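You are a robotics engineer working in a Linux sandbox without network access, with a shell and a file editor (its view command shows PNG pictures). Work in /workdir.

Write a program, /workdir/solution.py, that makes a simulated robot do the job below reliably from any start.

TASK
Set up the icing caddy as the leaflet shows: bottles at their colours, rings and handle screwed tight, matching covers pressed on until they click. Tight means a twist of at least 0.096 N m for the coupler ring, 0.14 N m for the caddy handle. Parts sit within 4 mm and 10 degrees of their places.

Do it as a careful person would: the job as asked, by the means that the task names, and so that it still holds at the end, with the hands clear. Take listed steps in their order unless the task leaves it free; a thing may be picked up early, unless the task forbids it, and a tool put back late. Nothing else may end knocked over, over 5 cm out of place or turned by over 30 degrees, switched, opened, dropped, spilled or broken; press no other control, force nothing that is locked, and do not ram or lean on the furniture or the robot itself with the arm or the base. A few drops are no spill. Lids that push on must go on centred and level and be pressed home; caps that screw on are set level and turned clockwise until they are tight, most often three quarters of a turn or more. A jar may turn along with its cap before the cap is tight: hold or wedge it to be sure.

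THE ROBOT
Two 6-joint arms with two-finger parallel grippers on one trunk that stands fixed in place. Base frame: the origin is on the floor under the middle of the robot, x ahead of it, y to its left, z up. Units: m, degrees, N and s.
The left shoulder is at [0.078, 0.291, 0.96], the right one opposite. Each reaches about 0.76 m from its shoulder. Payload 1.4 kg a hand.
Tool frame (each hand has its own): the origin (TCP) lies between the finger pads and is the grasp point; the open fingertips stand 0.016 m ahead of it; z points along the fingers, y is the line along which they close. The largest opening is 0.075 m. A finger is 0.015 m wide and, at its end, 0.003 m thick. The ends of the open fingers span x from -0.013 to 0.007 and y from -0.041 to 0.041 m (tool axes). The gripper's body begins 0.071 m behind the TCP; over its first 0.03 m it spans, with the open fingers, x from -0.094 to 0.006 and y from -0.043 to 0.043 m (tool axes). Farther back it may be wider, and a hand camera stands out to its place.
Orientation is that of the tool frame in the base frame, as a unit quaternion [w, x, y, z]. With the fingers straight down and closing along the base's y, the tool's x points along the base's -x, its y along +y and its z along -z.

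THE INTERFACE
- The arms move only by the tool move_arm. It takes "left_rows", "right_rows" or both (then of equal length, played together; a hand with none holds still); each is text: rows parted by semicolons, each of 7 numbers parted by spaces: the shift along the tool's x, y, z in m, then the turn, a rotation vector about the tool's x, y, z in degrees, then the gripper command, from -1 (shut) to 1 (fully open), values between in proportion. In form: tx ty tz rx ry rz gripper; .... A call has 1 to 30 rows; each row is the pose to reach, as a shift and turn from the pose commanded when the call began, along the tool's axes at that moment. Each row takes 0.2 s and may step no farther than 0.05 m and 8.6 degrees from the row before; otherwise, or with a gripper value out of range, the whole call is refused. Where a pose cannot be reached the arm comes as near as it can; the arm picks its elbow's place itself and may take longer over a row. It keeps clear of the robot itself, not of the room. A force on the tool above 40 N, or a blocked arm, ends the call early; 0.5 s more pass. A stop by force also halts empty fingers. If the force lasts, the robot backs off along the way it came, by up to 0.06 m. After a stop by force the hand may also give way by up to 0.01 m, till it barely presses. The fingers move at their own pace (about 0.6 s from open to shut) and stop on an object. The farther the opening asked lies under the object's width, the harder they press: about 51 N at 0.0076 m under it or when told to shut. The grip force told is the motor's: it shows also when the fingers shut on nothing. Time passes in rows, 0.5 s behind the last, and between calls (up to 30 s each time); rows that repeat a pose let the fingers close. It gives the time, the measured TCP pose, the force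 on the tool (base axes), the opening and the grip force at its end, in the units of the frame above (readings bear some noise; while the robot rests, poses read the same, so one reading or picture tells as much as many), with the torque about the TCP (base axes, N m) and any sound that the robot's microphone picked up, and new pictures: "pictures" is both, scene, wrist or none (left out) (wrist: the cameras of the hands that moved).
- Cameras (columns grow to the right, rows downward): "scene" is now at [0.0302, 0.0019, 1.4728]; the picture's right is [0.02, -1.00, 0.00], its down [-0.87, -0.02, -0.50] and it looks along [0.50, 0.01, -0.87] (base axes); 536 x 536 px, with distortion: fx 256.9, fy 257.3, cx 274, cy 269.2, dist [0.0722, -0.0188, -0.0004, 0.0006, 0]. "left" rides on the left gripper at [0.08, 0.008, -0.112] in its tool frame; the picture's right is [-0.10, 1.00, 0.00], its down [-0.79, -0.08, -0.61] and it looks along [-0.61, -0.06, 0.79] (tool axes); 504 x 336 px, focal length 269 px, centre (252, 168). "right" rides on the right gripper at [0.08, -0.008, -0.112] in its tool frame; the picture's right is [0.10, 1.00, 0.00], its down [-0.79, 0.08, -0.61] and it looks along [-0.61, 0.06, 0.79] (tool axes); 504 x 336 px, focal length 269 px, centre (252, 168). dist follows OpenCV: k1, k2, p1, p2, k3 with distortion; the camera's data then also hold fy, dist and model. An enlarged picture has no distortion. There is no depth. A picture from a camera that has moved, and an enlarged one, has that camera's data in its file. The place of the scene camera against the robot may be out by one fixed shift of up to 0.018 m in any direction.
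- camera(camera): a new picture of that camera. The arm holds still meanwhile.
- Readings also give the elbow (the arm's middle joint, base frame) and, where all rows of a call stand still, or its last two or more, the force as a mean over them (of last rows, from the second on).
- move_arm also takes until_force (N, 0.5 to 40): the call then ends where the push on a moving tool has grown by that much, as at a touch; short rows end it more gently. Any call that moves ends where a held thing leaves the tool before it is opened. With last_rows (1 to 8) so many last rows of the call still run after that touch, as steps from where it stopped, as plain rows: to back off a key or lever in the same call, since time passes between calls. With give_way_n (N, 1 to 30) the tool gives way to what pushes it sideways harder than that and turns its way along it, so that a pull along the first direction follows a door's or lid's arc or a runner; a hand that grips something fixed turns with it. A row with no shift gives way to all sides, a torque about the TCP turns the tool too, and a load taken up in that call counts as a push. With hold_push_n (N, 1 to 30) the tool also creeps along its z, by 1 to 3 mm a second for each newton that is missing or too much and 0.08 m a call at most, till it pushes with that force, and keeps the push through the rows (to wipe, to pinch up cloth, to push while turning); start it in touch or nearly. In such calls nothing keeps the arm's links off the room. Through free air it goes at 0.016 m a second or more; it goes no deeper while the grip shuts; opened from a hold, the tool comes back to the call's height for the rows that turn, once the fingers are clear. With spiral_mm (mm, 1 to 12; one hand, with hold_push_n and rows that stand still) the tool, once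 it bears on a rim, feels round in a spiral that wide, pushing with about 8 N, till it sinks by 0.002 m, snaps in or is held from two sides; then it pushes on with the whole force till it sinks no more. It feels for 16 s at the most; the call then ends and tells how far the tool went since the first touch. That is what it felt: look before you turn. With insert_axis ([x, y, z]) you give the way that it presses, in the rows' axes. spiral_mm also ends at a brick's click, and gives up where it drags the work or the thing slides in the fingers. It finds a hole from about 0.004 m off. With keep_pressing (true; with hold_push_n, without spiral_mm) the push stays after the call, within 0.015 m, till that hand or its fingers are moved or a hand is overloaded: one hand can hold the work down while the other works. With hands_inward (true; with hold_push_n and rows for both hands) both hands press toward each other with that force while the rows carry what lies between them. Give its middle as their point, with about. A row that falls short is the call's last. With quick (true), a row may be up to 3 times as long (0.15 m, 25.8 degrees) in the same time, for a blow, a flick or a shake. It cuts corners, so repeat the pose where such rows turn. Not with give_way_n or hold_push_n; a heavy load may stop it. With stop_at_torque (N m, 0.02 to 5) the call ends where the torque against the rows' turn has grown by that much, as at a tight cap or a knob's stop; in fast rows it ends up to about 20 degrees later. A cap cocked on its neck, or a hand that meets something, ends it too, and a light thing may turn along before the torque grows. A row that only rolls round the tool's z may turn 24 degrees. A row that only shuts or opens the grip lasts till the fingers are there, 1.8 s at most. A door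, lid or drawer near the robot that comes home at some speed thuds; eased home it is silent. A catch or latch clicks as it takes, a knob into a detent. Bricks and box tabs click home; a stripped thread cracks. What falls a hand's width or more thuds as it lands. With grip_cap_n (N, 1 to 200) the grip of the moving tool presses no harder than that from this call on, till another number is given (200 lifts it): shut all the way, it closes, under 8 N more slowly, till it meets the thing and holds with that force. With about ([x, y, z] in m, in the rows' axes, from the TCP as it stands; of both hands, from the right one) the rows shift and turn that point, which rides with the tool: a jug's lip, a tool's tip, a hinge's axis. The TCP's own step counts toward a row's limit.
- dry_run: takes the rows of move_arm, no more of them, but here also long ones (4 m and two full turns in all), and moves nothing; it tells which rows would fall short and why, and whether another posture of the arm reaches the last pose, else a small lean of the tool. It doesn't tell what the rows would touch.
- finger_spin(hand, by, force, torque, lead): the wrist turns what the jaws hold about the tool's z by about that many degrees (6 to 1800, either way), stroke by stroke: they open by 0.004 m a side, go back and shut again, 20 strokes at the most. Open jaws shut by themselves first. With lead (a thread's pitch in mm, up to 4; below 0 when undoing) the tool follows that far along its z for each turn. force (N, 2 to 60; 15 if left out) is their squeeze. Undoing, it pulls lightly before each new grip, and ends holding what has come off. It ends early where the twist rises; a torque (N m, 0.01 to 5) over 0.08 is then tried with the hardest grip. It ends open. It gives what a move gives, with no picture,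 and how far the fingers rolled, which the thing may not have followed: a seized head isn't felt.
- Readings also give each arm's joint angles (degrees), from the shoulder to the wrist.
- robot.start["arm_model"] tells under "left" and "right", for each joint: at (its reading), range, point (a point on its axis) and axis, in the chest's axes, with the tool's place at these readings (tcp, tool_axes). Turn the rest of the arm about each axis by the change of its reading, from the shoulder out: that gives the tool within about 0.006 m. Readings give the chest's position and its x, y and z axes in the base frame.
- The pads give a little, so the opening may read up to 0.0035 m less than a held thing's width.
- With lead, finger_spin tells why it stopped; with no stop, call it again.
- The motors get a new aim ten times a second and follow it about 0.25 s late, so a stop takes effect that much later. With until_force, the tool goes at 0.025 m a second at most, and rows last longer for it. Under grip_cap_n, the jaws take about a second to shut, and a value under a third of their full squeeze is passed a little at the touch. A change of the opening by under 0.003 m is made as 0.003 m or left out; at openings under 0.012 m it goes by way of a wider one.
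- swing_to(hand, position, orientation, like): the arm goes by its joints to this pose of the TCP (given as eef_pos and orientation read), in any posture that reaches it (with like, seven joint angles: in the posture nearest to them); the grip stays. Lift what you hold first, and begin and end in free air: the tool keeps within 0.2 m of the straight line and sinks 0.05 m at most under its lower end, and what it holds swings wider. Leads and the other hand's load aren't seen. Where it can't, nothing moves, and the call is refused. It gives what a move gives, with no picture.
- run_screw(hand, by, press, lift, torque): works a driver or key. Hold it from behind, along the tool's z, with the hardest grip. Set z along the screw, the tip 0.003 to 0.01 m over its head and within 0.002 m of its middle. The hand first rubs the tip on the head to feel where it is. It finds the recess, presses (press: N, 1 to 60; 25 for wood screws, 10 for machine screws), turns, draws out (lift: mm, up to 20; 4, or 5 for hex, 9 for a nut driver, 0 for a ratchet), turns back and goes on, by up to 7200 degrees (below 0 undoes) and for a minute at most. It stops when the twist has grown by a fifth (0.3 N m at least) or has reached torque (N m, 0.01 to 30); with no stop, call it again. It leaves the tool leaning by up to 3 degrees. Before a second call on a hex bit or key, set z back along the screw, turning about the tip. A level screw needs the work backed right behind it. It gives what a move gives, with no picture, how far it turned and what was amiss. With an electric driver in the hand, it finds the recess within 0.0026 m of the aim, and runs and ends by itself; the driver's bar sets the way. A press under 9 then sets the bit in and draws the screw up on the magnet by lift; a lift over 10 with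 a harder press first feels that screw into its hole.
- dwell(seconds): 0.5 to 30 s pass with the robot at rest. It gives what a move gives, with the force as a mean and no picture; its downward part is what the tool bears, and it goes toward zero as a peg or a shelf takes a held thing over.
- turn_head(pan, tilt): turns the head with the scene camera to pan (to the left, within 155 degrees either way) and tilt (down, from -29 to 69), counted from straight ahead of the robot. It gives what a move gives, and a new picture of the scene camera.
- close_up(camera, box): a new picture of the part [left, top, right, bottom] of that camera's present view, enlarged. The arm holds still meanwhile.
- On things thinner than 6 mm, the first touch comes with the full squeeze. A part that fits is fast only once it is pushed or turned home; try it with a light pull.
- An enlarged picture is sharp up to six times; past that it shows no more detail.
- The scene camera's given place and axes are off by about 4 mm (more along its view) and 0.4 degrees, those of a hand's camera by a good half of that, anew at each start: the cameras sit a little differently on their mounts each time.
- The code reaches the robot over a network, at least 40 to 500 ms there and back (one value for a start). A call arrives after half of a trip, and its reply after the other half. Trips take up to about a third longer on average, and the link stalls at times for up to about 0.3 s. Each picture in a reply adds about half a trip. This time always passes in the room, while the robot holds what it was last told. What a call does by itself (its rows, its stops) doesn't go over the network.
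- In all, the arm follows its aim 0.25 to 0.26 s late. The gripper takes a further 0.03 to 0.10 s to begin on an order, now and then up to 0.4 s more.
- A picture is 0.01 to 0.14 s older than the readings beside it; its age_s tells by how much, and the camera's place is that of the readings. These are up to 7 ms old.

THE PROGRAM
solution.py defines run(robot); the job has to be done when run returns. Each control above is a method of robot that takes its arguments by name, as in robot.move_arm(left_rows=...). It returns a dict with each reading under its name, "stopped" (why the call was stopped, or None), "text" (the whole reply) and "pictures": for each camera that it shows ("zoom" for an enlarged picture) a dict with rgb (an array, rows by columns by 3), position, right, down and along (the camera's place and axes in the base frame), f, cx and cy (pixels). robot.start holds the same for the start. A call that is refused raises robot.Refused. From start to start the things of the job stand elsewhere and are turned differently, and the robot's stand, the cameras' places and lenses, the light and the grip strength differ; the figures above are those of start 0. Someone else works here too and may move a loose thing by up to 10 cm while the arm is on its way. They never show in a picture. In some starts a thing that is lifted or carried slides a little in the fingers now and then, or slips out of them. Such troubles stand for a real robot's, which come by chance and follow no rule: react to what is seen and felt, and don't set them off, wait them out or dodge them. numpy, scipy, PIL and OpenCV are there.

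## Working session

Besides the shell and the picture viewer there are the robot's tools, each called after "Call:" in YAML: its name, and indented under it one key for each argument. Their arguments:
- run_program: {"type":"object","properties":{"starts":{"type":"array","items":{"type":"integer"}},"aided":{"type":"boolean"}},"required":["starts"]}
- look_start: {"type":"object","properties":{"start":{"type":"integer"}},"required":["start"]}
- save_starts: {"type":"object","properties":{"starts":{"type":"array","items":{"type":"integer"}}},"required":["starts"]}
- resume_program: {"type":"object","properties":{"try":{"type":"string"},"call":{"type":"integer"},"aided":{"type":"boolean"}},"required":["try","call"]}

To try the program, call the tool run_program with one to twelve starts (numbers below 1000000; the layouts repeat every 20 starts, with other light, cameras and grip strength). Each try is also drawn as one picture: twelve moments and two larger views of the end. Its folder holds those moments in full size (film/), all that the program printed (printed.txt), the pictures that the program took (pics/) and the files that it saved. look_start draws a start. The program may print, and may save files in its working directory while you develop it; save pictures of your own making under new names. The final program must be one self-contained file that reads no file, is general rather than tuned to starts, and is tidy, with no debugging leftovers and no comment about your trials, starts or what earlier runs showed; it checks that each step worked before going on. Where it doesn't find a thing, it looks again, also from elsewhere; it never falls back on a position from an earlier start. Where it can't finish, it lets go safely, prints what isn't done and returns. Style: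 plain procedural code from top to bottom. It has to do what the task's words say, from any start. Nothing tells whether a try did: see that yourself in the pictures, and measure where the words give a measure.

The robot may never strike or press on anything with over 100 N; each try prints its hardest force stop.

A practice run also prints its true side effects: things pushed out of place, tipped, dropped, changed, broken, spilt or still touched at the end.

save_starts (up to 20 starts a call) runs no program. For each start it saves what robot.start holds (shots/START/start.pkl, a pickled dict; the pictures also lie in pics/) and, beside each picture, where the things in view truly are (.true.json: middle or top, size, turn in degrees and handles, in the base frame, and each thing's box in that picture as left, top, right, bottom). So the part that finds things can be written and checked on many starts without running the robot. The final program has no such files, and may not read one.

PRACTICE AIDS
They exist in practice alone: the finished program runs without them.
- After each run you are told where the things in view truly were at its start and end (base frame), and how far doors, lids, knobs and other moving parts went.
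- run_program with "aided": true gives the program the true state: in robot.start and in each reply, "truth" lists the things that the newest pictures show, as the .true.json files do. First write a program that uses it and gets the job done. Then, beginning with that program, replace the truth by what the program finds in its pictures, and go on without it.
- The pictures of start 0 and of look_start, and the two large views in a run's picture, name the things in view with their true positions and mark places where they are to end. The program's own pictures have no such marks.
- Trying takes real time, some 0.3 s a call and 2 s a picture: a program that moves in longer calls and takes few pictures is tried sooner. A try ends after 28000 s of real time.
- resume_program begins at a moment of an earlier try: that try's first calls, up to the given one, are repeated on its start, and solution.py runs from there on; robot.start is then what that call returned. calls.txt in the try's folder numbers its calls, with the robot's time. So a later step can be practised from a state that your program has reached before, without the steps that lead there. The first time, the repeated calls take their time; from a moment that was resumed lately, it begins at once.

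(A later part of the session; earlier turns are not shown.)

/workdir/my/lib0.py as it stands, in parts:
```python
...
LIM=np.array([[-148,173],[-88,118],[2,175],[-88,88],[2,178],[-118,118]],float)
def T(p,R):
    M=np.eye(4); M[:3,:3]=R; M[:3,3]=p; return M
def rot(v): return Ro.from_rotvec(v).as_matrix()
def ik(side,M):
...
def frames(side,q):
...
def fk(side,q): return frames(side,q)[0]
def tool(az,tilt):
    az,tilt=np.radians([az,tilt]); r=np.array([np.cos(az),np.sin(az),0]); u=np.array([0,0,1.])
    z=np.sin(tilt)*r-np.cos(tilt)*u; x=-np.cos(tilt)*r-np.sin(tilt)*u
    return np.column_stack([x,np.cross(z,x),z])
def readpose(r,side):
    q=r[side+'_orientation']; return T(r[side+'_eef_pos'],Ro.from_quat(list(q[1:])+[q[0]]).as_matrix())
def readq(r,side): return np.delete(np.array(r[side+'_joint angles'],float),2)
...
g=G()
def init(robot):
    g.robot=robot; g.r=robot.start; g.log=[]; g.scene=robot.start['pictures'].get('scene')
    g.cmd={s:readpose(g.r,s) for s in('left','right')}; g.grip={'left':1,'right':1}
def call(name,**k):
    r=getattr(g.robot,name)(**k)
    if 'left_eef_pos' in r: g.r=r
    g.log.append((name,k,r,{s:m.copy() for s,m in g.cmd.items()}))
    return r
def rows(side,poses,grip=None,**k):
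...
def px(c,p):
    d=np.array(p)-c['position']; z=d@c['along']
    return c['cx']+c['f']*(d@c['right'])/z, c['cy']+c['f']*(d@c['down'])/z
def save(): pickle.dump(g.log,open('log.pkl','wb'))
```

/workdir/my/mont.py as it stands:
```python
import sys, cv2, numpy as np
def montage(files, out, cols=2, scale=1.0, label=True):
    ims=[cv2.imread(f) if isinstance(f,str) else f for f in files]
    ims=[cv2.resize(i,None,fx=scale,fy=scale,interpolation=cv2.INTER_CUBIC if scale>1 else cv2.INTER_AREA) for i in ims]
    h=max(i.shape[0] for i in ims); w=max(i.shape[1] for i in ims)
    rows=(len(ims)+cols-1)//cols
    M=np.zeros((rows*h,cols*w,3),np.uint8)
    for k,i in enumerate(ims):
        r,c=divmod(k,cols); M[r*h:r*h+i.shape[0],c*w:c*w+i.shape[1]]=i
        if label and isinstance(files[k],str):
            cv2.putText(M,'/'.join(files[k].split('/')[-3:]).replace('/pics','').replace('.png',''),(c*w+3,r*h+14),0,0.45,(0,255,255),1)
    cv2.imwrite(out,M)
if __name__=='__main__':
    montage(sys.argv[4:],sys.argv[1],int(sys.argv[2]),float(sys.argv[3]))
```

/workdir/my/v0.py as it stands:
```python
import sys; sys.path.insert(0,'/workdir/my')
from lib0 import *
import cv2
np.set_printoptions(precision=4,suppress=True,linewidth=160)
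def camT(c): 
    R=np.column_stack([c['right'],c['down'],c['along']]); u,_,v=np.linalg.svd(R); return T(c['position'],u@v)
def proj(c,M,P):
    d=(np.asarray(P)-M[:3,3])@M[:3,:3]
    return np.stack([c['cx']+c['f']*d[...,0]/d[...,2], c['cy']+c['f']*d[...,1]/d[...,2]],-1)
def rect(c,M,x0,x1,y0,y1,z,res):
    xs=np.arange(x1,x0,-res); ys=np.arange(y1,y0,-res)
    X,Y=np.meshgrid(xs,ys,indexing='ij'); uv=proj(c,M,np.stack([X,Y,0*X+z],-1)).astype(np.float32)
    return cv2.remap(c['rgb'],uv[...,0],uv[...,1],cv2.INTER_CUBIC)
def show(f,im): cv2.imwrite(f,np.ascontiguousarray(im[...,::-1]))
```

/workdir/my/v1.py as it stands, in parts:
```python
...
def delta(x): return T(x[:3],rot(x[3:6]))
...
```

```bash
cd /workdir; cat > my/t2.py <<'EOF'
from v1 import *
out=pickle.load(open('my/cal2.pkl','rb'))
def torque(side,q):
    M,pts,axs=frames(side,q); tau=np.zeros(6)
    coms=[(pts[1]+pts[2])/2,(pts[2]+pts[3])/2,(pts[3]+pts[4])/2,pts[4]+0.03*M[:3,2],pts[4]+0.09*M[:3,2]]; ms=[1.47,0.98,0.47,0.4,0.7]
    for k,(c,m) in enumerate(zip(coms,ms)):
        for j in range(k+2): tau[j]+=axs[j]@np.cross(c-pts[j],[0,0,-9.81*m])
    return tau
def logd(A,B):
    E=A@np.linalg.inv(B); return np.r_[E[:3,3],Ro.from_matrix(E[:3,:3]).as_rotvec()]
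U=np.array([1e-3,1e-3,1e-3,.01745,.01745,.01745])
for st,cy in((1,.03),(8,-.02)):
  data=[d for d in out[st] if d['good']>280]
  for d in data:
      d['tau']=torque(d['side'],d['obsz'][2]); d['qc']=ik(d['side'],d['cmd'])
      d['W']=np.linalg.inv(np.linalg.cholesky(np.linalg.inv(d['obsz'][1]/1.0**2)+np.diag([1e-4]*3+[2e-4]*3)**2))
  for mode in ('off','off+sag','off+sag+base','off+sag+lash','off+sag+gl','off+sag+gain'):
    def model(x,d):
        p=x[4+30*(d['side']=='right'):][:30]; q=d['obsz'][2]
        dq=p[:6].copy()
        if 'sag' in mode: dq+=p[6:12]*d['tau']
        if 'lash' in mode: dq+=p[24:30]*np.tanh((d['qc']-q)/.1)
        if 'gl' in mode: dq+=p[24:30]*np.tanh(d['tau']/.1)
        if 'gain' in mode: dq+=p[24:30]*(q-[0,30,90,60,90,0])/30
        B=delta(p[18:24]*U) if 'base' in mode else np.eye(4)
        C=T(np.array([.47,cy,.794])+x[:3]*1e-3,rot([0,0,x[3]*.01745]))
        return np.linalg.inv(C)@B@fk(d['side'],q+dq)@d['H']@delta(p[12:18]*U)
    pr=np.r_[[20,20,20,.1],np.tile(np.r_[[3]*6,[1]*6,[2]*3,[.3]*3,[3]*3,[1]*3,[.3]*6],2)]
    def res(x): return np.r_[np.concatenate([d['W']@logd(model(x,d),d['obsz'][0]) for d in data]),x/pr]
    x=np.zeros(64)
    for it in range(6):
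        r=res(x)
        if it<3: J=np.stack([(res(x+e*1e-4)-r)/1e-4 for e in np.eye(64)],1)
        w=1/np.sqrt(1+(r/3)**2) if it>1 else np.ones(len(r))
        x-=np.linalg.lstsq(J*w[:,None],r*w,rcond=None)[0]
    print(st,mode,'cost',round((res(x)**2).sum()),'n',len(r)-64,'C',x[:4].round(2))
    for side in('left','right'):
        E=np.array([logd(model(x,d),d['obsz'][0]) for d in data if d['side']==side])/U
        p=x[4+30*(side=='right'):][:30].round(2)
        print('  ',side,'rms',E.std(0).round(2),'off',p[:6],'sag',p[7:12],'H',p[12:18],p[18:24] if 'base' in mode else '',p[24:] if mode.count('+')==2 and 'base' not in mode else '')
EOF
time python3 my/t2.py
```

```text
1 off cost 5416 n 216 C [17.05 -9.98  4.41 -1.21]
   left rms [1.03 0.86 0.61 0.11 0.11 0.12] off [ 1.31 -0.21 -0.16 -3.89  0.1  -1.27] sag [-0. -0. -0. -0. -0.] H [-0.7  -0.92  1.5  -0.28  0.14  0.17]  
   right rms [0.81 1.22 1.04 0.15 0.38 0.15] off [-1.26 -0.36  0.75 -1.2   1.09  1.47] sag [ 0.  0. -0.  0. -0.] H [ 0.14 -1.81  2.02 -0.24 -0.15 -0.11]  
1 off+sag cost 4866 n 216 C [16.34 -9.11  2.41 -1.22]
   left rms [0.96 0.85 0.42 0.11 0.08 0.13] off [ 1.29 -1.12  0.34 -3.99  0.08 -1.32] sag [ 0.06 -0.04  0.54  0.62 -0.  ] H [-0.31 -3.51  3.58 -0.35  0.13  0.14]  
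   right rms [0.84 1.21 1.02 0.14 0.39 0.15] off [-1.15 -0.5  -0.23 -1.22  1.05  1.6 ] sag [ 0.01  0.25 -0.64  0.12 -0.  ] H [ 0.45 -2.09  2.36 -0.27 -0.21 -0.17]  
1 off+sag+base cost 4276 n 216 C [ 4.14  2.    5.38 -0.03]
   left rms [0.88 0.85 0.48 0.12 0.08 0.13] off [ 2.13 -1.68  1.57 -3.83 -0.05 -1.35] sag [ 0.08 -0.22  0.61  0.75 -0.  ] H [ 0.08 -3.15  2.34 -0.43  0.05  0.05] [-2.73  2.05 -0.54  0.23 -0.13  2.13] 
   right rms [0.84 1.09 1.02 0.17 0.36 0.13] off [-0.87 -0.91  1.25 -1.34  0.9   2.03] sag [ 0.05  0.09 -0.5   0.48  0.  ] H [-0.06 -2.18  1.19 -0.35 -0.09 -0.04] [ 2.61 -2.1   0.42 -0.18 -0.61  1.23] 
1 off+sag+lash cost 2859 n 216 C [ 18.26 -10.16   2.07  -1.29]
   left rms [0.92 0.44 0.34 0.07 0.08 0.06] off [ 1.28  0.28  0.04 -4.08  0.08 -1.36] sag [ 0.01 -0.1   0.4   0.55  0.  ] H [-0.91 -2.27  1.33 -0.44  0.17  0.21]  [-0.16 -0.02 -0.02 -0.03 -0.06 -0.05]
   right rms [0.6  0.92 1.04 0.14 0.37 0.1 ] off [-1.4   0.19 -0.21 -1.35  1.02  1.41] sag [ 0.01  0.13 -0.27  0.02 -0.  ] H [ 0.52 -1.89  0.33 -0.27 -0.18 -0.15]  [-0.16 -0.05 -0.02  0.02 -0.05 -0.09]
1 off+sag+gl cost 4865 n 216 C [16.31 -9.44  2.5  -1.24]
   left rms [0.96 0.85 0.41 0.11 0.08 0.13] off [ 1.32 -1.08  0.55 -3.98  0.07 -1.3 ] sag [ 0.06 -0.08  0.6   0.74  0.  ] H [-0.41 -3.5   3.7  -0.35  0.13  0.15]  [ 0.   -0.01  0.01 -0.03 -0.02  0.  ]
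   right rms [0.84 1.21 1.02 0.14 0.39 0.15] off [-1.18 -0.55 -0.17 -1.23  1.05  1.59] sag [ 0.02  0.24 -0.62  0.09 -0.  ] H [ 0.46 -2.16  2.33 -0.28 -0.21 -0.17]  [-0.   -0.01 -0.    0.02  0.01 -0.  ]
1 off+sag+gain cost 5100 n 216 C [ 18.2  -10.28   6.17  -1.44]
   left rms [1.01 0.9  0.4  0.07 0.08 0.12] off [ 1.67  0.12 -2.67 -3.23  0.02 -1.57] sag [0.04 0.23 0.49 1.39 0.  ] H [-0.46 -2.2   1.08 -0.45  0.13  0.15]  [-0.39  0.37  0.46  0.49  0.25 -0.03]
   right rms [0.79 1.21 0.99 0.15 0.37 0.15] off [-1.   -0.63 -1.17 -0.46  1.03  1.59] sag [ 0.08  0.22 -0.72  0.57  0.  ] H [ 0.6  -1.4   0.63 -0.34 -0.23 -0.19]  [-0.3  -0.05  0.16 -0.09  0.1  -0.04]
8 off cost 4616 n 222 C [10.26 10.71  6.18  1.55]
   left rms [0.71 0.78 0.54 0.08 0.17 0.14] off [-2.4  -0.13  0.5   1.19 -1.25  1.73] sag [-0.  0. -0. -0.  0.] H [-3.52  0.8  -2.97  0.    0.18  0.3 ]  
   right rms [0.81 1.13 0.94 0.19 0.27 0.16] off [ 1.25 -0.31  0.54 -3.08 -0.3  -1.03] sag [-0. -0.  0. -0. -0.] H [ 2.04 -0.88 -4.17 -0.31 -0.07 -0.18]  
8 off+sag cost 4515 n 222 C [10.58  9.48  6.4   1.29]
   left rms [0.62 0.87 0.58 0.1  0.16 0.13] off [-2.3  -0.36 -0.39  1.31 -1.21  1.56] sag [ 0.03  0.05  0.77  0.11 -0.  ] H [-3.05 -0.61 -1.27  0.01  0.11  0.22]  
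   right rms [0.84 1.13 0.92 0.21 0.27 0.16] off [ 1.08 -0.91 -0.48 -2.81 -0.33 -0.93] sag [0.05 0.13 0.38 0.25 0.  ] H [ 2.25 -2.01 -3.17 -0.34 -0.08 -0.2 ]  
8 off+sag+base cost 3149 n 222 C [-17.21  -9.12   6.35   0.01]
   left rms [0.51 0.79 0.39 0.13 0.07 0.1 ] off [-0.69 -0.46  1.45  1.35 -1.68  2.32] sag [ 0.03 -0.15  0.47  0.77 -0.  ] H [-2.25 -0.43 -1.87 -0.08 -0.1   0.02] [ 0.93  1.45 -4.51  0.46 -1.03 -0.25] 
   right rms [0.81 1.07 0.91 0.16 0.28 0.15] off [ 0.27  1.02 -0.26 -3.32 -0.57 -0.66] sag [0.05 0.17 0.32 1.51 0.  ] H [ 1.56 -2.23 -0.93 -0.15  0.04 -0.06] [-0.56 -1.23  4.25  0.56 -1.95 -0.35] 
8 off+sag+lash cost 1879 n 222 C [10.75  9.98  8.41  1.29]
   left rms [0.32 0.44 0.55 0.08 0.11 0.08] off [-2.3   0.46  1.31  1.2  -1.14  1.55] sag [-0.02 -0.29  0.73  0.18 -0.  ] H [-3.05  1.03 -4.7  -0.09  0.1   0.22]  [-0.17 -0.07 -0.03  0.01 -0.09 -0.11]
   right rms [0.55 0.77 0.9  0.19 0.28 0.15] off [ 1.08 -0.19  0.37 -2.72 -0.43 -0.91] sag [ 0.01 -0.1   0.26 -0.21 -0.  ] H [ 2.24 -0.93 -5.45 -0.25 -0.14 -0.25]  [-0.12 -0.04 -0.02 -0.01  0.01 -0.06]
8 off+sag+gl cost 4334 n 222 C [11.29  9.14  5.79  1.27]
   left rms [0.61 0.82 0.53 0.1  0.17 0.13] off [-2.33  0.06 -0.71  0.76 -1.24  1.51] sag [ 0.01  0.08  0.49 -0.15  0.  ] H [-3.2  -0.41 -1.23  0.03  0.12  0.24]  [-0.    0.   -0.01  0.69  0.04 -0.  ]
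   right rms [0.8  1.14 0.92 0.21 0.26 0.16] off [ 1.01 -0.86 -0.88 -1.66 -0.32 -0.98] sag [ 0.06  0.21  0.34  0.09 -0.  ] H [ 2.14 -2.09 -2.95 -0.35 -0.07 -0.19]  [-0.   -0.01 -0.01 -1.21  0.05  0.  ]
8 off+sag+gain cost 4466 n 222 C [10.37 10.37  4.65  1.38]
   left rms [0.59 0.89 0.59 0.1  0.14 0.13] off [-2.38 -1.74  1.84  0.29 -1.16  1.61] sag [ 0.15 -0.18  1.32  0.3   0.  ] H [-2.9  -0.05 -1.68  0.04  0.08  0.19]  [ 0.04 -0.52 -0.04  0.31  0.12 -0.  ]
   right rms [0.84 1.11 0.93 0.22 0.26 0.16] off [ 1.29  0.74 -1.37 -2.92 -0.34 -0.94] sag [-0.1   0.3   0.15  0.58 -0.  ] H [ 2.28 -2.26 -3.43 -0.4  -0.08 -0.2 ]  [-0.11  0.36 -0.21 -0.19  0.05  0.02]
real	0m16.224s
user	0m19.999s
sys	0m0.339s
```

```bash
cd /workdir; cat > my/t2.py <<'EOF'
from v1 import *
out=pickle.load(open('my/cal2.pkl','rb'))
def torque(side,q):
    M,pts,axs=frames(side,q); tau=np.zeros(6)
    coms=[(pts[1]+pts[2])/2,(pts[2]+pts[3])/2,(pts[3]+pts[4])/2,pts[4]+0.03*M[:3,2],pts[4]+0.09*M[:3,2]]; ms=[1.47,0.98,0.47,0.4,0.7]
    for k,(c,m) in enumerate(zip(coms,ms)):
        for j in range(k+2): tau[j]+=axs[j]@np.cross(c-pts[j],[0,0,-9.81*m])
    return tau
def logd(A,B):
    E=A@np.linalg.inv(B); return np.r_[E[:3,3],Ro.from_matrix(E[:3,:3]).as_rotvec()]
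U=np.array([1e-3,1e-3,1e-3,.01745,.01745,.01745])
for st,cy in((1,.03),(8,-.02)):
 for side in ('left','right'):
  data=[d for d in out[st] if d['good']>280 and d['side']==side]
  for d in data:
      d['tau']=torque(d['side'],d['obsz'][2]); d['qc']=ik(d['side'],d['cmd'])
      d['W']=np.linalg.inv(np.linalg.cholesky(np.linalg.inv(d['obsz'][1]/1.0**2)+np.diag([1e-4]*3+[2e-4]*3)**2))
  for mode in ('off+sag+base+lash',):
    def model(p,d):
        q=d['obsz'][2]
        dq=p[:6].copy()
        if 'sag' in mode: dq+=p[6:12]*d['tau']
        if 'lash' in mode: dq+=p[24:30]*np.tanh((d['qc']-q)/.05)
        B=delta(p[18:24]*U)
        C=T(np.array([.485,cy,.798]),np.eye(3))
        return np.linalg.inv(C)@B@fk(d['side'],q+dq)@d['H']@delta(p[12:18]*U)
    pr=np.r_[[3]*6,[1]*6,[2]*3,[.3]*3,[30]*3,[.01]*3,[.3]*6]
    def res(x): return np.r_[np.concatenate([d['W']@logd(model(x,d),d['obsz'][0]) for d in data]),x/pr]
    x=np.zeros(30)
    for it in range(8):
        r=res(x)
        if it<3: J=np.stack([(res(x+e*1e-4)-r)/1e-4 for e in np.eye(30)],1)
        w=1/np.sqrt(1+(r/2)**2) if it>1 else np.ones(len(r))
        x-=np.linalg.lstsq(J*w[:,None],r*w,rcond=None)[0]
    print(st,side,mode,'cost',round((res(x)**2).sum()),'n',len(r)-30)
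    E=np.array([logd(model(x,d),d['obsz'][0]) for d in data])/U; p=x.round(2)
    print('  rms',E.std(0).round(2),'off',p[:6],'sag',p[7:12],'H',p[12:18],'B',p[18:21],'lash',p[24:])
    if side=='right' and st==1:
        for d,e in zip(data,E): print(d['obsz'][2].round(0),(d['qc']-d['obsz'][2]).round(2),d['tau'][3:5].round(2),e.round(2),round(d['obsz'][3],2))
EOF
time python3 my/t2.py
```

```text
1 left off+sag+base+lash cost 1711 n 114
  rms [0.89 0.45 0.38 0.07 0.07 0.05] off [-0.05 -0.04  0.09 -3.85  0.09 -1.4 ] sag [ 0.01 -0.11  0.26  0.45  0.  ] H [-0.76 -0.76 -0.33 -0.42  0.15  0.19] B [-8.37 -0.65 -1.75] lash [-0.16 -0.02 -0.02 -0.02 -0.06 -0.06]
1 right off+sag+base+lash cost 948 n 102
  rms [0.58 0.92 1.04 0.14 0.36 0.1 ] off [-0.2   0.7   0.42 -1.84  1.02  1.31] sag [-0.02  0.06 -0.23  0.31  0.  ] H [ 0.25 -3.31  1.87 -0.31 -0.15 -0.11] B [2.29 0.3  6.67] lash [-0.15 -0.05 -0.03  0.02 -0.04 -0.09]
[35. 24. 79. 56. 84. 22.] [ 0.16  0.66 -0.65 -0.25  0.05  0.32] [0.61 0.07] [-1.68 -2.12  2.49  0.42  0.76  0.17] 0.75
[ 30.  21.  81.  58.  76. -75.] [-0.52 -0.94  0.88  0.15 -0.72 -0.59] [0.58 0.17] [ 0.19  0.48 -0.47  0.17  0.02  0.06] 0.98
[41. 20. 87. 50. 91. 46.] [ 0.2  -0.43  0.23  0.42  0.64  0.51] [ 0.66 -0.02] [-0.03 -0.01  0.1  -0.03  0.04 -0.02] 0.85
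[35. 28. 70. 65. 83. 19.] [-0.41  0.7  -0.45  0.16 -0.57 -0.59] [0.49 0.08] [-1.59 -2.42  2.38  0.44  0.89  0.1 ] 0.83
[ 40.  29.  75.  62.  93. -39.] [ 0.31 -0.47  0.18 -0.24  0.69 -0.31] [ 0.45 -0.04] [ 0.07  0.34 -0.4   0.13 -0.17 -0.01] 0.88
[42. 44. 43. 84. 94.  1.] [ 0.33  0.63 -0.34  0.08 -0.09  0.38] [ 0.27 -0.05] [-1.09 -2.02  2.45  0.36  0.87  0.24] 0.88
[ 20.  27.  77.  61.  63. -34.] [-0.14 -0.59  0.3  -0.42 -0.58 -0.61] [0.43 0.32] [ 0.08 -0.22 -0.48  0.07 -0.24 -0.1 ] 0.9
[36. 44. 40. 87. 82. 42.] [ 0.2   1.45 -1.66  0.92  0.36  0.61] [0.27 0.1 ] [-0.28  0.01  0.31  0.09  0.13  0.14] 0.96
[ 23.  14.  99.  45.  68. -12.] [-0.26 -0.37  0.16 -0.25 -0.39 -0.48] [0.65 0.25] [-0.    0.04 -0.55 -0.01 -0.25 -0.18] 0.89
[ 32.  27.  75.  61.  80. -14.] [ 0.26  1.05 -1.14  0.49  0.48 -0.33] [0.52 0.12] [ 0.03  0.44 -0.39  0.06 -0.16 -0.08] 0.9
[ 55.  19.  86.  53. 113.  74.] [ 0.25  0.92 -0.89  0.45  0.72  0.41] [ 0.6  -0.26] [-0.1  -0.3   0.25  0.04  0.29 -0.08] 0.87
[ 40.  46.  39.  86.  91. -28.] [-0.34  1.07 -0.97  0.5  -0.3  -0.44] [ 0.28 -0.01] [-0.1   0.52 -0.34  0.   -0.09  0.04] 0.9
[44. 21. 85. 56. 94. 24.] [ 0.2  -0.45  0.13 -0.25  0.39  0.46] [ 0.53 -0.05] [-0.89 -0.28  1.02  0.04  0.26 -0.01] 0.77
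[41. 13. 96. 46. 91. 39.] [-0.36  0.66 -0.46  0.17 -0.56  0.44] [ 0.71 -0.01] [-0.28  0.31  0.19  0.01  0.1  -0.03] 0.82
[ 35.  20.  85.  55.  89. -57.] [-0.34  0.01  0.73 -0.06  0.04 -0.73] [0.58 0.02] [ 0.03 -0.   -0.32  0.05 -0.03  0.02] 0.93
[ 46.  20.  88.  53. 100. -18.] [ 0.19  0.05 -0.18 -0.05  0.41  0.29] [ 0.56 -0.13] [ 0.06  0.46 -0.26  0.05 -0.12  0.  ] 0.86
[ 49.  38.  52.  79. 103.  33.] [ 0.13  0.98 -0.91  0.45 -0.03  0.23] [ 0.32 -0.16] [-0.13 -0.08  0.53  0.01  0.16  0.1 ] 0.88
8 left off+sag+base+lash cost 1177 n 126
  rms [0.35 0.53 0.6  0.07 0.09 0.08] off [-1.23 -0.21  1.53  1.47 -1.11  1.31] sag [ 0.01 -0.28  0.63  0.34  0.  ] H [-2.69  1.86 -6.08 -0.11  0.05  0.15] B [12.04 -3.48 -7.92] lash [-0.16 -0.06 -0.02 -0.   -0.08 -0.11]
8 right off+sag+base+lash cost 836 n 96
  rms [0.53 0.8  0.91 0.18 0.28 0.15] off [-0.41  0.04  0.72 -2.91 -0.38 -1.12] sag [-0.   -0.14  0.19 -0.22  0.  ] H [ 1.87 -0.77 -5.52 -0.23 -0.09 -0.19] B [-3.54  0.93 -3.35] lash [-0.12 -0.03 -0.02 -0.01  0.   -0.05]
real	0m2.016s
user	0m1.886s
sys	0m0.307s
```

```bash
cd /workdir
cat > my/e2.py <<'EOF'
def zoom(cam,c,p,half):
    u,v=px(c,p); H,W=c['rgb'].shape[:2]
    hv=half*H/W
    u=min(max(u,half),W-half); v=min(max(v,hv),H-hv)
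    return call('close_up',camera=cam,box=[int(u-half),int(v-hv),int(u+half),int(v+hv)])
def goq(side,M,**k):
    a,b=ik(side,g.cmd[side]),ik(side,M); n=int(abs(b-a).max()/3.5)+1
    return rows(side,[fk(side,a+(b-a)*i/n) for i in range(1,n+1)],**k)
def best(side,p,axis,sign):
    d=np.array(p)-g.scene['position']; d/=np.linalg.norm(d); o=[]
    a=np.cross(d,[1,0,0]); a/=np.linalg.norm(a); b=np.cross(d,a)
    for t in np.radians(np.arange(0,360,5)):
        z=np.cos(t)*a+np.sin(t)*b
        R=np.column_stack([sign*d,np.cross(z,sign*d),z]) if axis==0 else np.column_stack([np.cross(sign*d,z),sign*d,z])
        q=ik(side,T(p,R))
        if q is not None: o.append((min((q-LIM[:,0]).min(),(LIM[:,1]-q).min()),T(p,R)))
    return max(o,key=lambda e:e[0]) if o else (None,None)
def run(robot):
    init(robot)
    try:
        side='left'; home=g.cmd[side].copy()
        goq(side,T(home[:3,3]+[0.03,0,0.07],tool(0,25)))
        for axis,sign in((1,1),(1,-1),(0,1),(0,-1)):
            m,M=best(side,[0.36,-0.02,1.16],axis,sign); print(axis,sign,m)
            if M is None: continue
            for grip in (1,-1):
                goq(side,M,grip=grip); r=rows(side,[M]*4); print(r['left_gripper_width'])
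                zoom('scene',g.scene,M[:3,3]-0.09*M[:3,2],100); zoom('scene',g.scene,M[:3,3]-0.02*M[:3,2],45)
        for grip in (1,0.5,0,-0.5,-1):
            r=rows(side,[g.cmd[side]]*5,grip=grip,pictures='wrist'); print(grip,r['left_gripper_width'])
            call('close_up',camera='left',box=[152,90,352,223])
        goq(side,T(home[:3,3]+[0.03,0,0.07],tool(0,25)),grip=1)
        for side,p,az in(('left',[.425,.26,.86],0),('left',[.425,.33,.85],-30),('left',[.53,.33,.84],0),('right',[.36,-.208,.773],0),('right',[.485,-.28,.774],-10),('right',[.555,-.28,.786],-20),('right',[.662,-.021,.764],20),('right',[.619,-.127,.781],40)):
            for el in (18,40):
                dist=0.3 if el<20 else 0.24
                d=tool(az,90-el)[:,2]; cam=np.array(p)-d*dist; R=tool(az,90-el-22); M=T(cam-R@[0.08,0,-0.112],R)
                print(side,p,el,ik(side,M),M[:3,3])
                if ik(side,M) is None or (side=='left' and M[2,3]<0.9 and M[0,3]>0.37): continue
                goq(side,M); r=rows(side,[M]*2,pictures='wrist')
                zoom(side,r['pictures'][side],p,130 if side=='left' else 60)
    finally: save()
EOF
cat my/lib0.py my/e2.py > solution.py
```

```text
(no output)
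```

Call:
run_program:
  starts: [1]
  aided: true

```text
start 1: the program ran to its end; ended at 136 s after 84 calls; force stops 0; side effects: none; picture: runs/006_start1/film.png
truly, at the start (base frame, m): red icing bottle middle [0.425, 0.18, 0.821], turned -90.0 degrees; icing tip middle [0.36, -0.034, 0.773], turned -61.0 degrees; yellow icing bottle middle [0.685, 0.203, 0.802], turned -10.0 degrees; icing tip middle [0.437, -0.245, 0.785], turned 68.0 degrees; green icing bottle middle [0.53, 0.18, 0.821], turned -90.0 degrees; icing tip middle [0.662, -0.021, 0.764], turned -93.0 degrees; blue icing bottle middle [0.425, 0.26, 0.821], turned -90.0 degrees; icing tip middle [0.36, -0.208, 0.773], turned -161.0 degrees; tip brush middle [0.53, 0.33, 0.82], turned -90.0 degrees; coupler ring middle [0.485, -0.1, 0.774], turned -90.0 degrees; red tip cover middle [0.555, -0.22, 0.786], turned -90.0 degrees; coupler ring middle [0.501, -0.16, 0.774], turned 54.0 degrees; yellow tip cover middle [0.619, -0.127, 0.781], turned 0.0 degrees; coupler ring middle [0.485, -0.22, 0.774], turned -90.0 degrees; green tip cover middle [0.555, -0.28, 0.786], turned -90.0 degrees; coupler ring middle [0.485, -0.28, 0.774], turned -90.0 degrees
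truly, at the end (base frame, m): red icing bottle middle [0.425, 0.18, 0.821], turned -90.0 degrees; icing tip middle [0.36, -0.034, 0.773], turned -61.0 degrees; yellow icing bottle middle [0.685, 0.203, 0.802], turned -10.0 degrees; icing tip middle [0.437, -0.245, 0.785], turned 68.0 degrees; green icing bottle middle [0.53, 0.18, 0.821], turned -90.0 degrees; icing tip middle [0.662, -0.021, 0.764], turned -93.0 degrees; blue icing bottle middle [0.425, 0.26, 0.821], turned -90.0 degrees; icing tip middle [0.36, -0.208, 0.773], turned -161.0 degrees; tip brush middle [0.53, 0.33, 0.82], turned -90.0 degrees; coupler ring middle [0.485, -0.1, 0.774], turned -90.0 degrees; red tip cover middle [0.553, -0.134, 0.786], turned -46.0 degrees; coupler ring middle [0.501, -0.16, 0.774], turned 54.0 degrees; yellow tip cover middle [0.619, -0.127, 0.781], turned 0.0 degrees; coupler ring middle [0.485, -0.22, 0.774], turned -90.0 degrees; green tip cover middle [0.59, -0.164, 0.786], turned -100.0 degrees; coupler ring middle [0.485, -0.28, 0.774], turned -90.0 degrees
1 1 32.13976159777824
0.075
0.0
1 -1 None
0 1 36.55699084374854
0.075
0.0
0 -1 13.872563439327816
0.075
0.0
1 0.075
0.5 0.0558
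0 0.0378
-0.5 0.0189
-1 0.0
left [0.425, 0.26, 0.86] 18 [ 18.75647044 -50.32832228 153.37535705  28.49905045 104.25978608
  12.31327336] [0.27690303 0.26       0.94199644]
left [0.425, 0.26, 0.86] 40 [  8.57907597  -7.83926487 119.71505435  40.3906081   94.01588645
   7.58733233] [0.36436596 0.26       0.95293662]
left [0.425, 0.33, 0.85] 18 [-45.50644609 -14.84999424 135.11823014  43.12394981  42.12649889
 -68.09243461] [0.29674426 0.40404848 0.93199644]
left [0.425, 0.33, 0.85] 40 [-16.01219403  -0.91653009 114.75102095  45.89758164  70.25838484
 -42.44942149] [0.37248938 0.36031702 0.94293662]
left [0.53, 0.33, 0.84] 18 [ -7.66900246 -18.36635847 145.51744351   3.10259179  84.132479
  -4.94686212] [0.38190303 0.33       0.92199644]
left [0.53, 0.33, 0.84] 40 [-4.63368624 15.20889006 99.7396754  37.12911662 87.82646536 -4.09326716] [0.46936596 0.33       0.93293662]
right [0.36, -0.208, 0.773] 18 [ 60.15143955 -45.78611597 169.20455752  25.90739586 131.63815163
  48.24396777] [ 0.21190303 -0.208       0.85499644]
right [0.36, -0.208, 0.773] 40 [ 24.68693707 -11.96828975 143.67318314  22.50931403 101.30778957
  22.09059311] [ 0.29936596 -0.208       0.86593662]
right [0.485, -0.28, 0.774] 18 [ 19.11703474 -15.53562929 160.60159366 -11.22087007 111.8855336
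  19.69845161] [ 0.33915296 -0.25428323  0.85599644]
right [0.485, -0.28, 0.774] 40 [  6.52110779  11.45833823 120.2929275   21.23816512  97.67206165
  14.67586168] [ 0.42528712 -0.26947101  0.86693662]
right [0.555, -0.28, 0.786] 18 [ 21.7016095    3.93932328 139.04245059  -4.64402878 120.63799426
  29.80128832] [ 0.41583437 -0.22934785  0.86799644]
right [0.555, -0.28, 0.786] 40 [  7.68789172  25.93304053  97.2890106   31.56574996 102.59994321
  24.85922583] [ 0.49802264 -0.25926194  0.87893662]
right [0.662, -0.021, 0.764] 18 [ 27.74283618  31.67795358 108.6421336  -10.06148344  95.92386818
   4.99482761] [ 0.52283437 -0.07165215  0.84599644]
right [0.662, -0.021, 0.764] 40 None [ 0.60502264 -0.04173806  0.85693662]
right [0.619, -0.127, 0.781] 18 [  2.18427427  21.18598354 118.69197142  -3.15115386  61.98646314
 -26.51368255] [ 0.50555114 -0.2221949   0.86299644]
right [0.619, -0.127, 0.781] 40 [ 12.70855615  46.91366275  64.13643706  43.65810838  77.56918214
 -24.49193489] [ 0.57255163 -0.16597481  0.87393662]
```

```bash
cd /workdir; cat > my/t.py <<'EOF'
from v1 import *
from mont import montage
L=pickle.load(open('runs/006_start1/log.pkl','rb'))
last={}
for i,(n,k,r,cmd) in enumerate(L):
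    for t in r.get('truth',[]):
        if t['name'] in('red tip cover','green tip cover') and last.get(t['name'])!=t['centre']:
            print(i,n,r.get('t'),t['name'],t['centre'],t['yaw'],r.get('right_eef_pos')); last[t['name']]=t['centre']
print({t['name']:t for n,k,r,c in L for t in r.get('truth',[]) if 'handle' in t['name'] or 'caddy' in t['name']})
ims=[]
for i,(n,k,r,cmd) in enumerate(L):
    if n=='close_up' and k['camera']=='scene':
        c=r['pictures']['zoom']; ims.append((np.clip((c['rgb']/255.)**0.55,0,1)*255).astype(np.uint8)[...,::-1])
montage([ims[i] for i in (0,1,4,5,8,11)],'my/a.png',3,1.0)
ims=[r['pictures']['zoom']['rgb'][::-1,::-1,::-1] for n,k,r,cmd in L if n=='close_up' and k['camera']!='scene']
print(len(ims))
montage([ims[i] for i in (0,4,5,7,9,10,11,12,13,14,15,16,17,18,19)],'my/b.png',3,1.0)
EOF
python3 my/t.py
```

```text
0 move_arm 2.0 red tip cover [0.555, -0.22, 0.786] -90.0 [0.2814, -0.4368, 0.9896]
0 move_arm 2.0 green tip cover [0.555, -0.28, 0.786] -90.0 [0.2814, -0.4368, 0.9896]
75 move_arm 125.9 red tip cover [0.553, -0.147, 0.786] -46.0 [0.5639, -0.2113, 0.7888]
75 move_arm 125.9 green tip cover [0.59, -0.164, 0.786] -100.0 [0.5639, -0.2113, 0.7888]
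76 move_arm 127.0 red tip cover [0.553, -0.136, 0.786] -46.0 [0.5644, -0.1996, 0.7877]
77 close_up None red tip cover [0.553, -0.135, 0.786] -46.0 None
78 move_arm 130.2 red tip cover [0.553, -0.134, 0.786] -46.0 [0.5253, -0.3206, 0.8096]
{}
20
```

View /workdir/my/a.png

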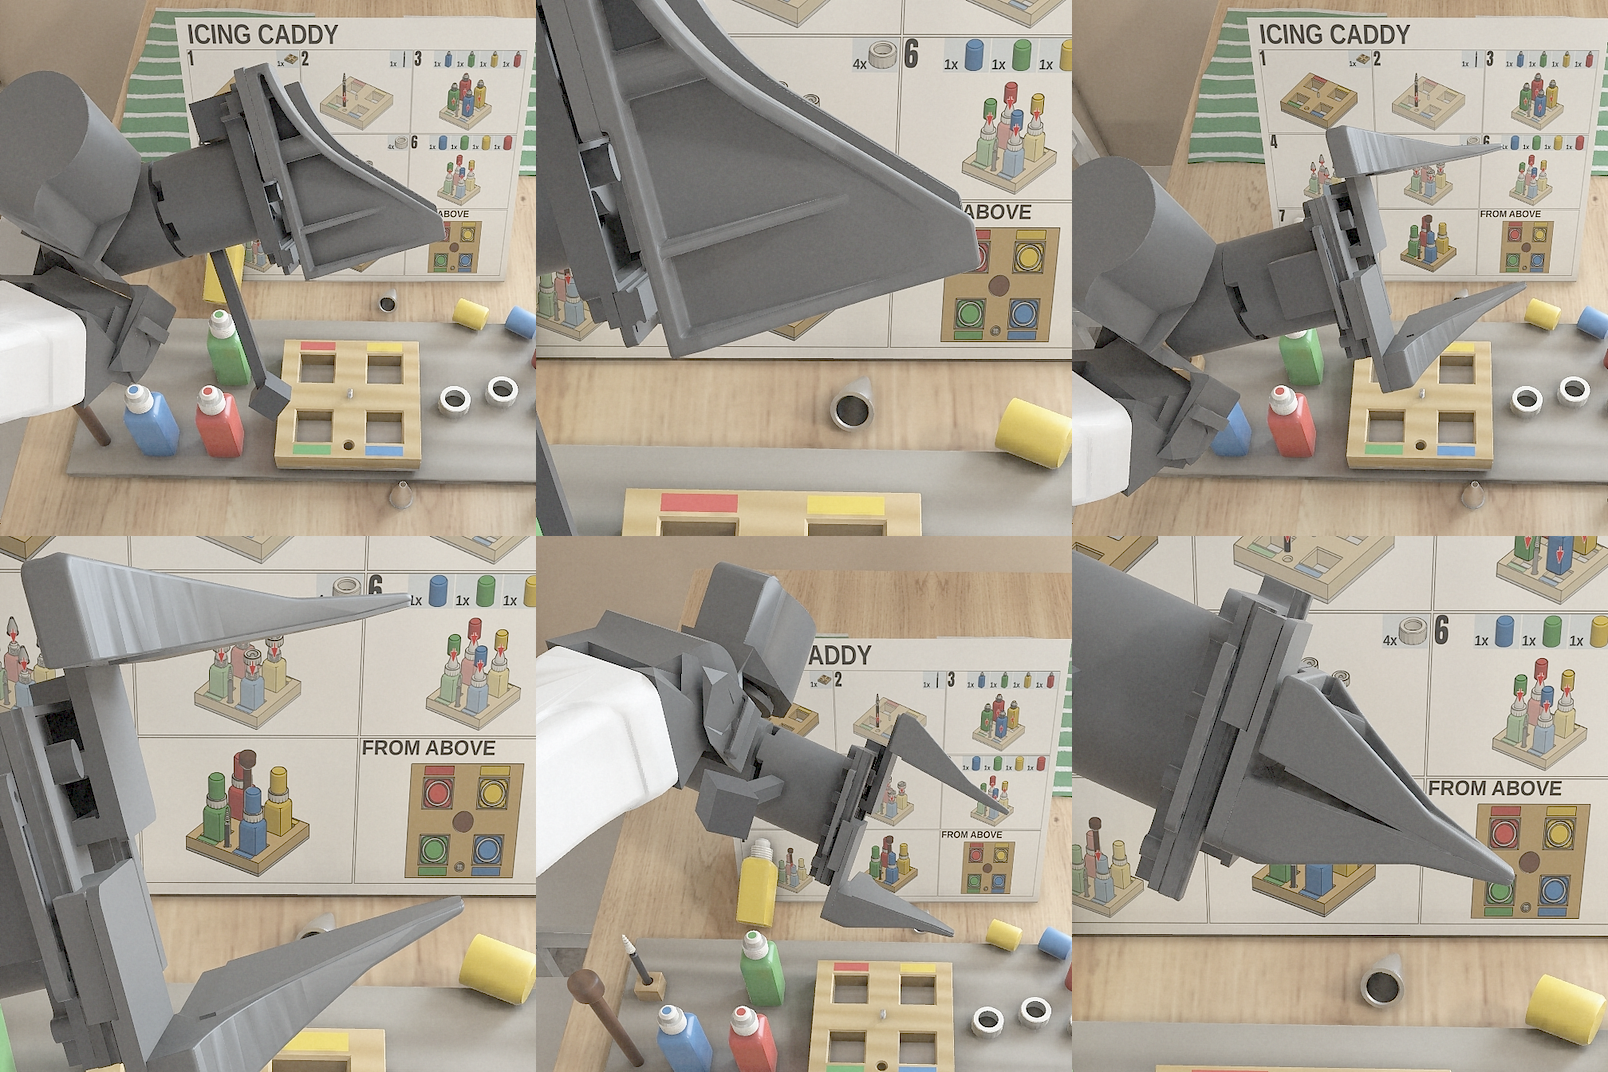

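View /workdir/my/b.png

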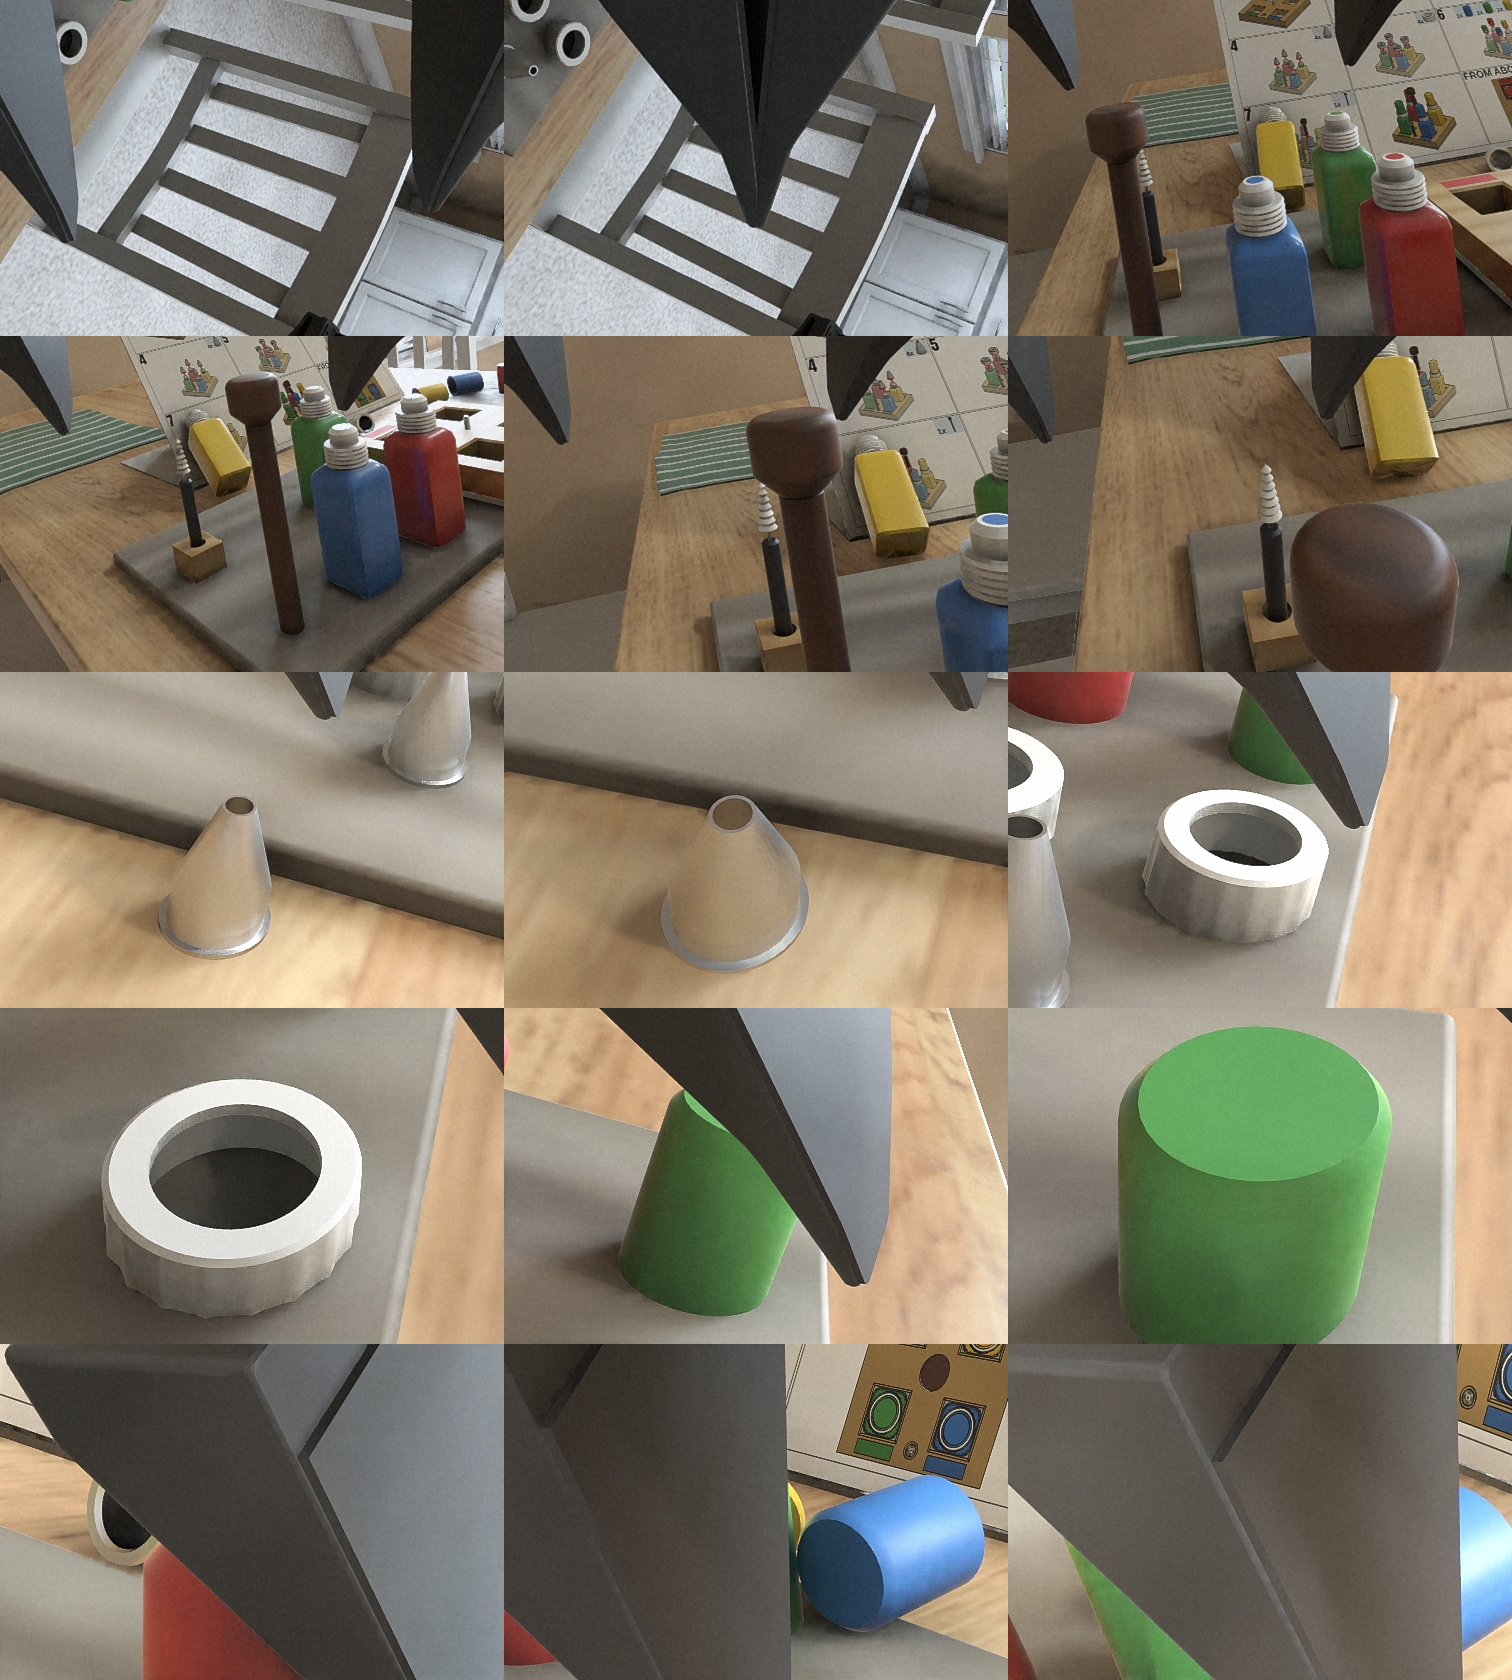

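```bash
cd /workdir; cat > my/t.py <<'EOF'
from v1 import *
L=pickle.load(open('runs/006_start1/log.pkl','rb'))
for i,(n,k,r,cmd) in enumerate(L):
    if n=='move_arm':
        side='left' if 'left_rows' in k else 'right'
        D=readpose(r,side); e=(D[:3,3]-cmd[side][:3,3])*1000
        if np.linalg.norm(e)>7 or i>50 and i<58: print(i,side,r['t'],k[side+'_rows'].count(';')+1,e.round(0),readq(r,side),ik(side,cmd[side]).round(0),r['stopped'],[l for l in r['text'].split('\n') if not l.startswith(('left','right','chest','head','t:'))])
EOF
python3 my/t.py | cut -c1-500 | head -24
```

```text
39 left 67.6 19 [ 8. 24. 22.] [ 10.4 -44.2 144.5  35.2  99.7   4.7] [ 19. -50. 153.  28. 104.  12.] None []
40 left 68.7 2 [ 7. 24. 22.] [ 10.4 -44.2 144.5  35.2  99.7   4.7] [ 19. -50. 153.  28. 104.  12.] None []
42 left 72.5 13 [ 6. 24. 11.] [  5.2  -3.3 112.1  47.9  95.5   4.1] [  9.  -8. 120.  40.  94.   8.] None []
43 left 73.6 2 [ 6. 24. 11.] [  5.2  -3.3 112.1  47.9  95.5   4.1] [  9.  -8. 120.  40.  94.   8.] None []
45 left 79.2 22 [ 7. 28. 27.] [-45.2 -10.6 123.4  51.6  48.3 -68.8] [-46. -15. 135.  43.  42. -68.] None []
46 left 80.3 2 [ 7. 28. 26.] [-45.2 -10.6 123.4  51.8  48.3 -69. ] [-46. -15. 135.  43.  42. -68.] None []
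48 left 83.3 9 [ 3. 25. 16.] [-17.9   4.  104.9  55.3  73.9 -45.3] [-16.  -1. 115.  46.  70. -42.] None []
49 left 84.5 2 [ 3. 24. 16.] [-17.9   4.  104.9  55.3  73.9 -45.2] [-16.  -1. 115.  46.  70. -42.] None []
51 left 88.2 13 [ 5. 27. 14.] [-11.3 -14.5 136.1  14.   84.6 -10.2] [ -8. -18. 146.   3.  84.  -5.] None []
52 left 89.4 2 [ 5. 27. 14.] [-11.3 -14.4 136.1  14.   84.6 -10.2] [ -8. -18. 146.   3.  84.  -5.] None []
54 left 93.3 14 [ 4. 28.  8.] [-7.  19.7 91.  45.3 90.4 -7.5] [ -5.  15. 100.  37.  88.  -4.] None []
55 left 94.5 2 [ 4. 27.  8.] [-6.9 19.7 91.  45.3 90.4 -7.5] [ -5.  15. 100.  37.  88.  -4.] None []
57 right 98.9 25 [ 43. -65.  64.] [ 24.6 -25.2 139.8  47.  114.2  17.4] [ 60. -46. 169.  26. 132.  48.] None []
58 right 100.0 2 [ 43. -64.  64.] [ 24.6 -25.2 139.8  47.  114.2  17.4] [ 60. -46. 169.  26. 132.  48.] None []
60 right 103.3 11 [ 39. -73.  29.] [ 12.2  12.6 111.1  55.2 107.5  12.7] [ 25. -12. 144.  23. 101.  22.] None []
61 right 104.5 2 [ 40. -73.  30.] [ 12.2  12.6 111.1  55.1 107.5  12.7] [ 25. -12. 144.  23. 101.  22.] None []
63 right 107.7 10 [ 32. -76.  27.] [  6.8   1.7 129.6  24.2 115.3   6.7] [ 19. -16. 161. -11. 112.  20.] None []
64 right 108.8 2 [ 32. -76.  27.] [  6.8   1.7 129.6  24.2 115.3   6.7] [ 19. -16. 161. -11. 112.  20.] None []
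66 right 112.4 12 [ 28. -86.   1.] [ -0.1  36.2  84.1  55.  111.4   8. ] [  7.  11. 120.  21.  98.  15.] None []
67 right 113.6 2 [ 28. -86.   1.] [ -0.1  36.2  84.1  55.  111.4   8. ] [  7.  11. 120.  21.  98.  15.] None []
69 right 116.3 8 [ 30. -87. -13.] [  9.7  22.8 111.3  25.3 123.5  16.9] [ 22.   4. 139.  -5. 121.  30.] None []
70 right 117.5 2 [ 30. -87. -13.] [  9.7  22.8 111.3  25.3 123.5  16.9] [ 22.   4. 139.  -5. 121.  30.] None []
72 right 121.1 12 [ 28. -92. -30.] [  1.1  57.2  51.5  67.9 116.1  18.6] [  8.  26.  97.  32. 103.  25.] None []
73 right 122.3 2 [ 28. -92. -29.] [  1.1  57.2  51.5  67.9 116.1  18.6] [  8.  26.  97.  32. 103.  25.] None []
```

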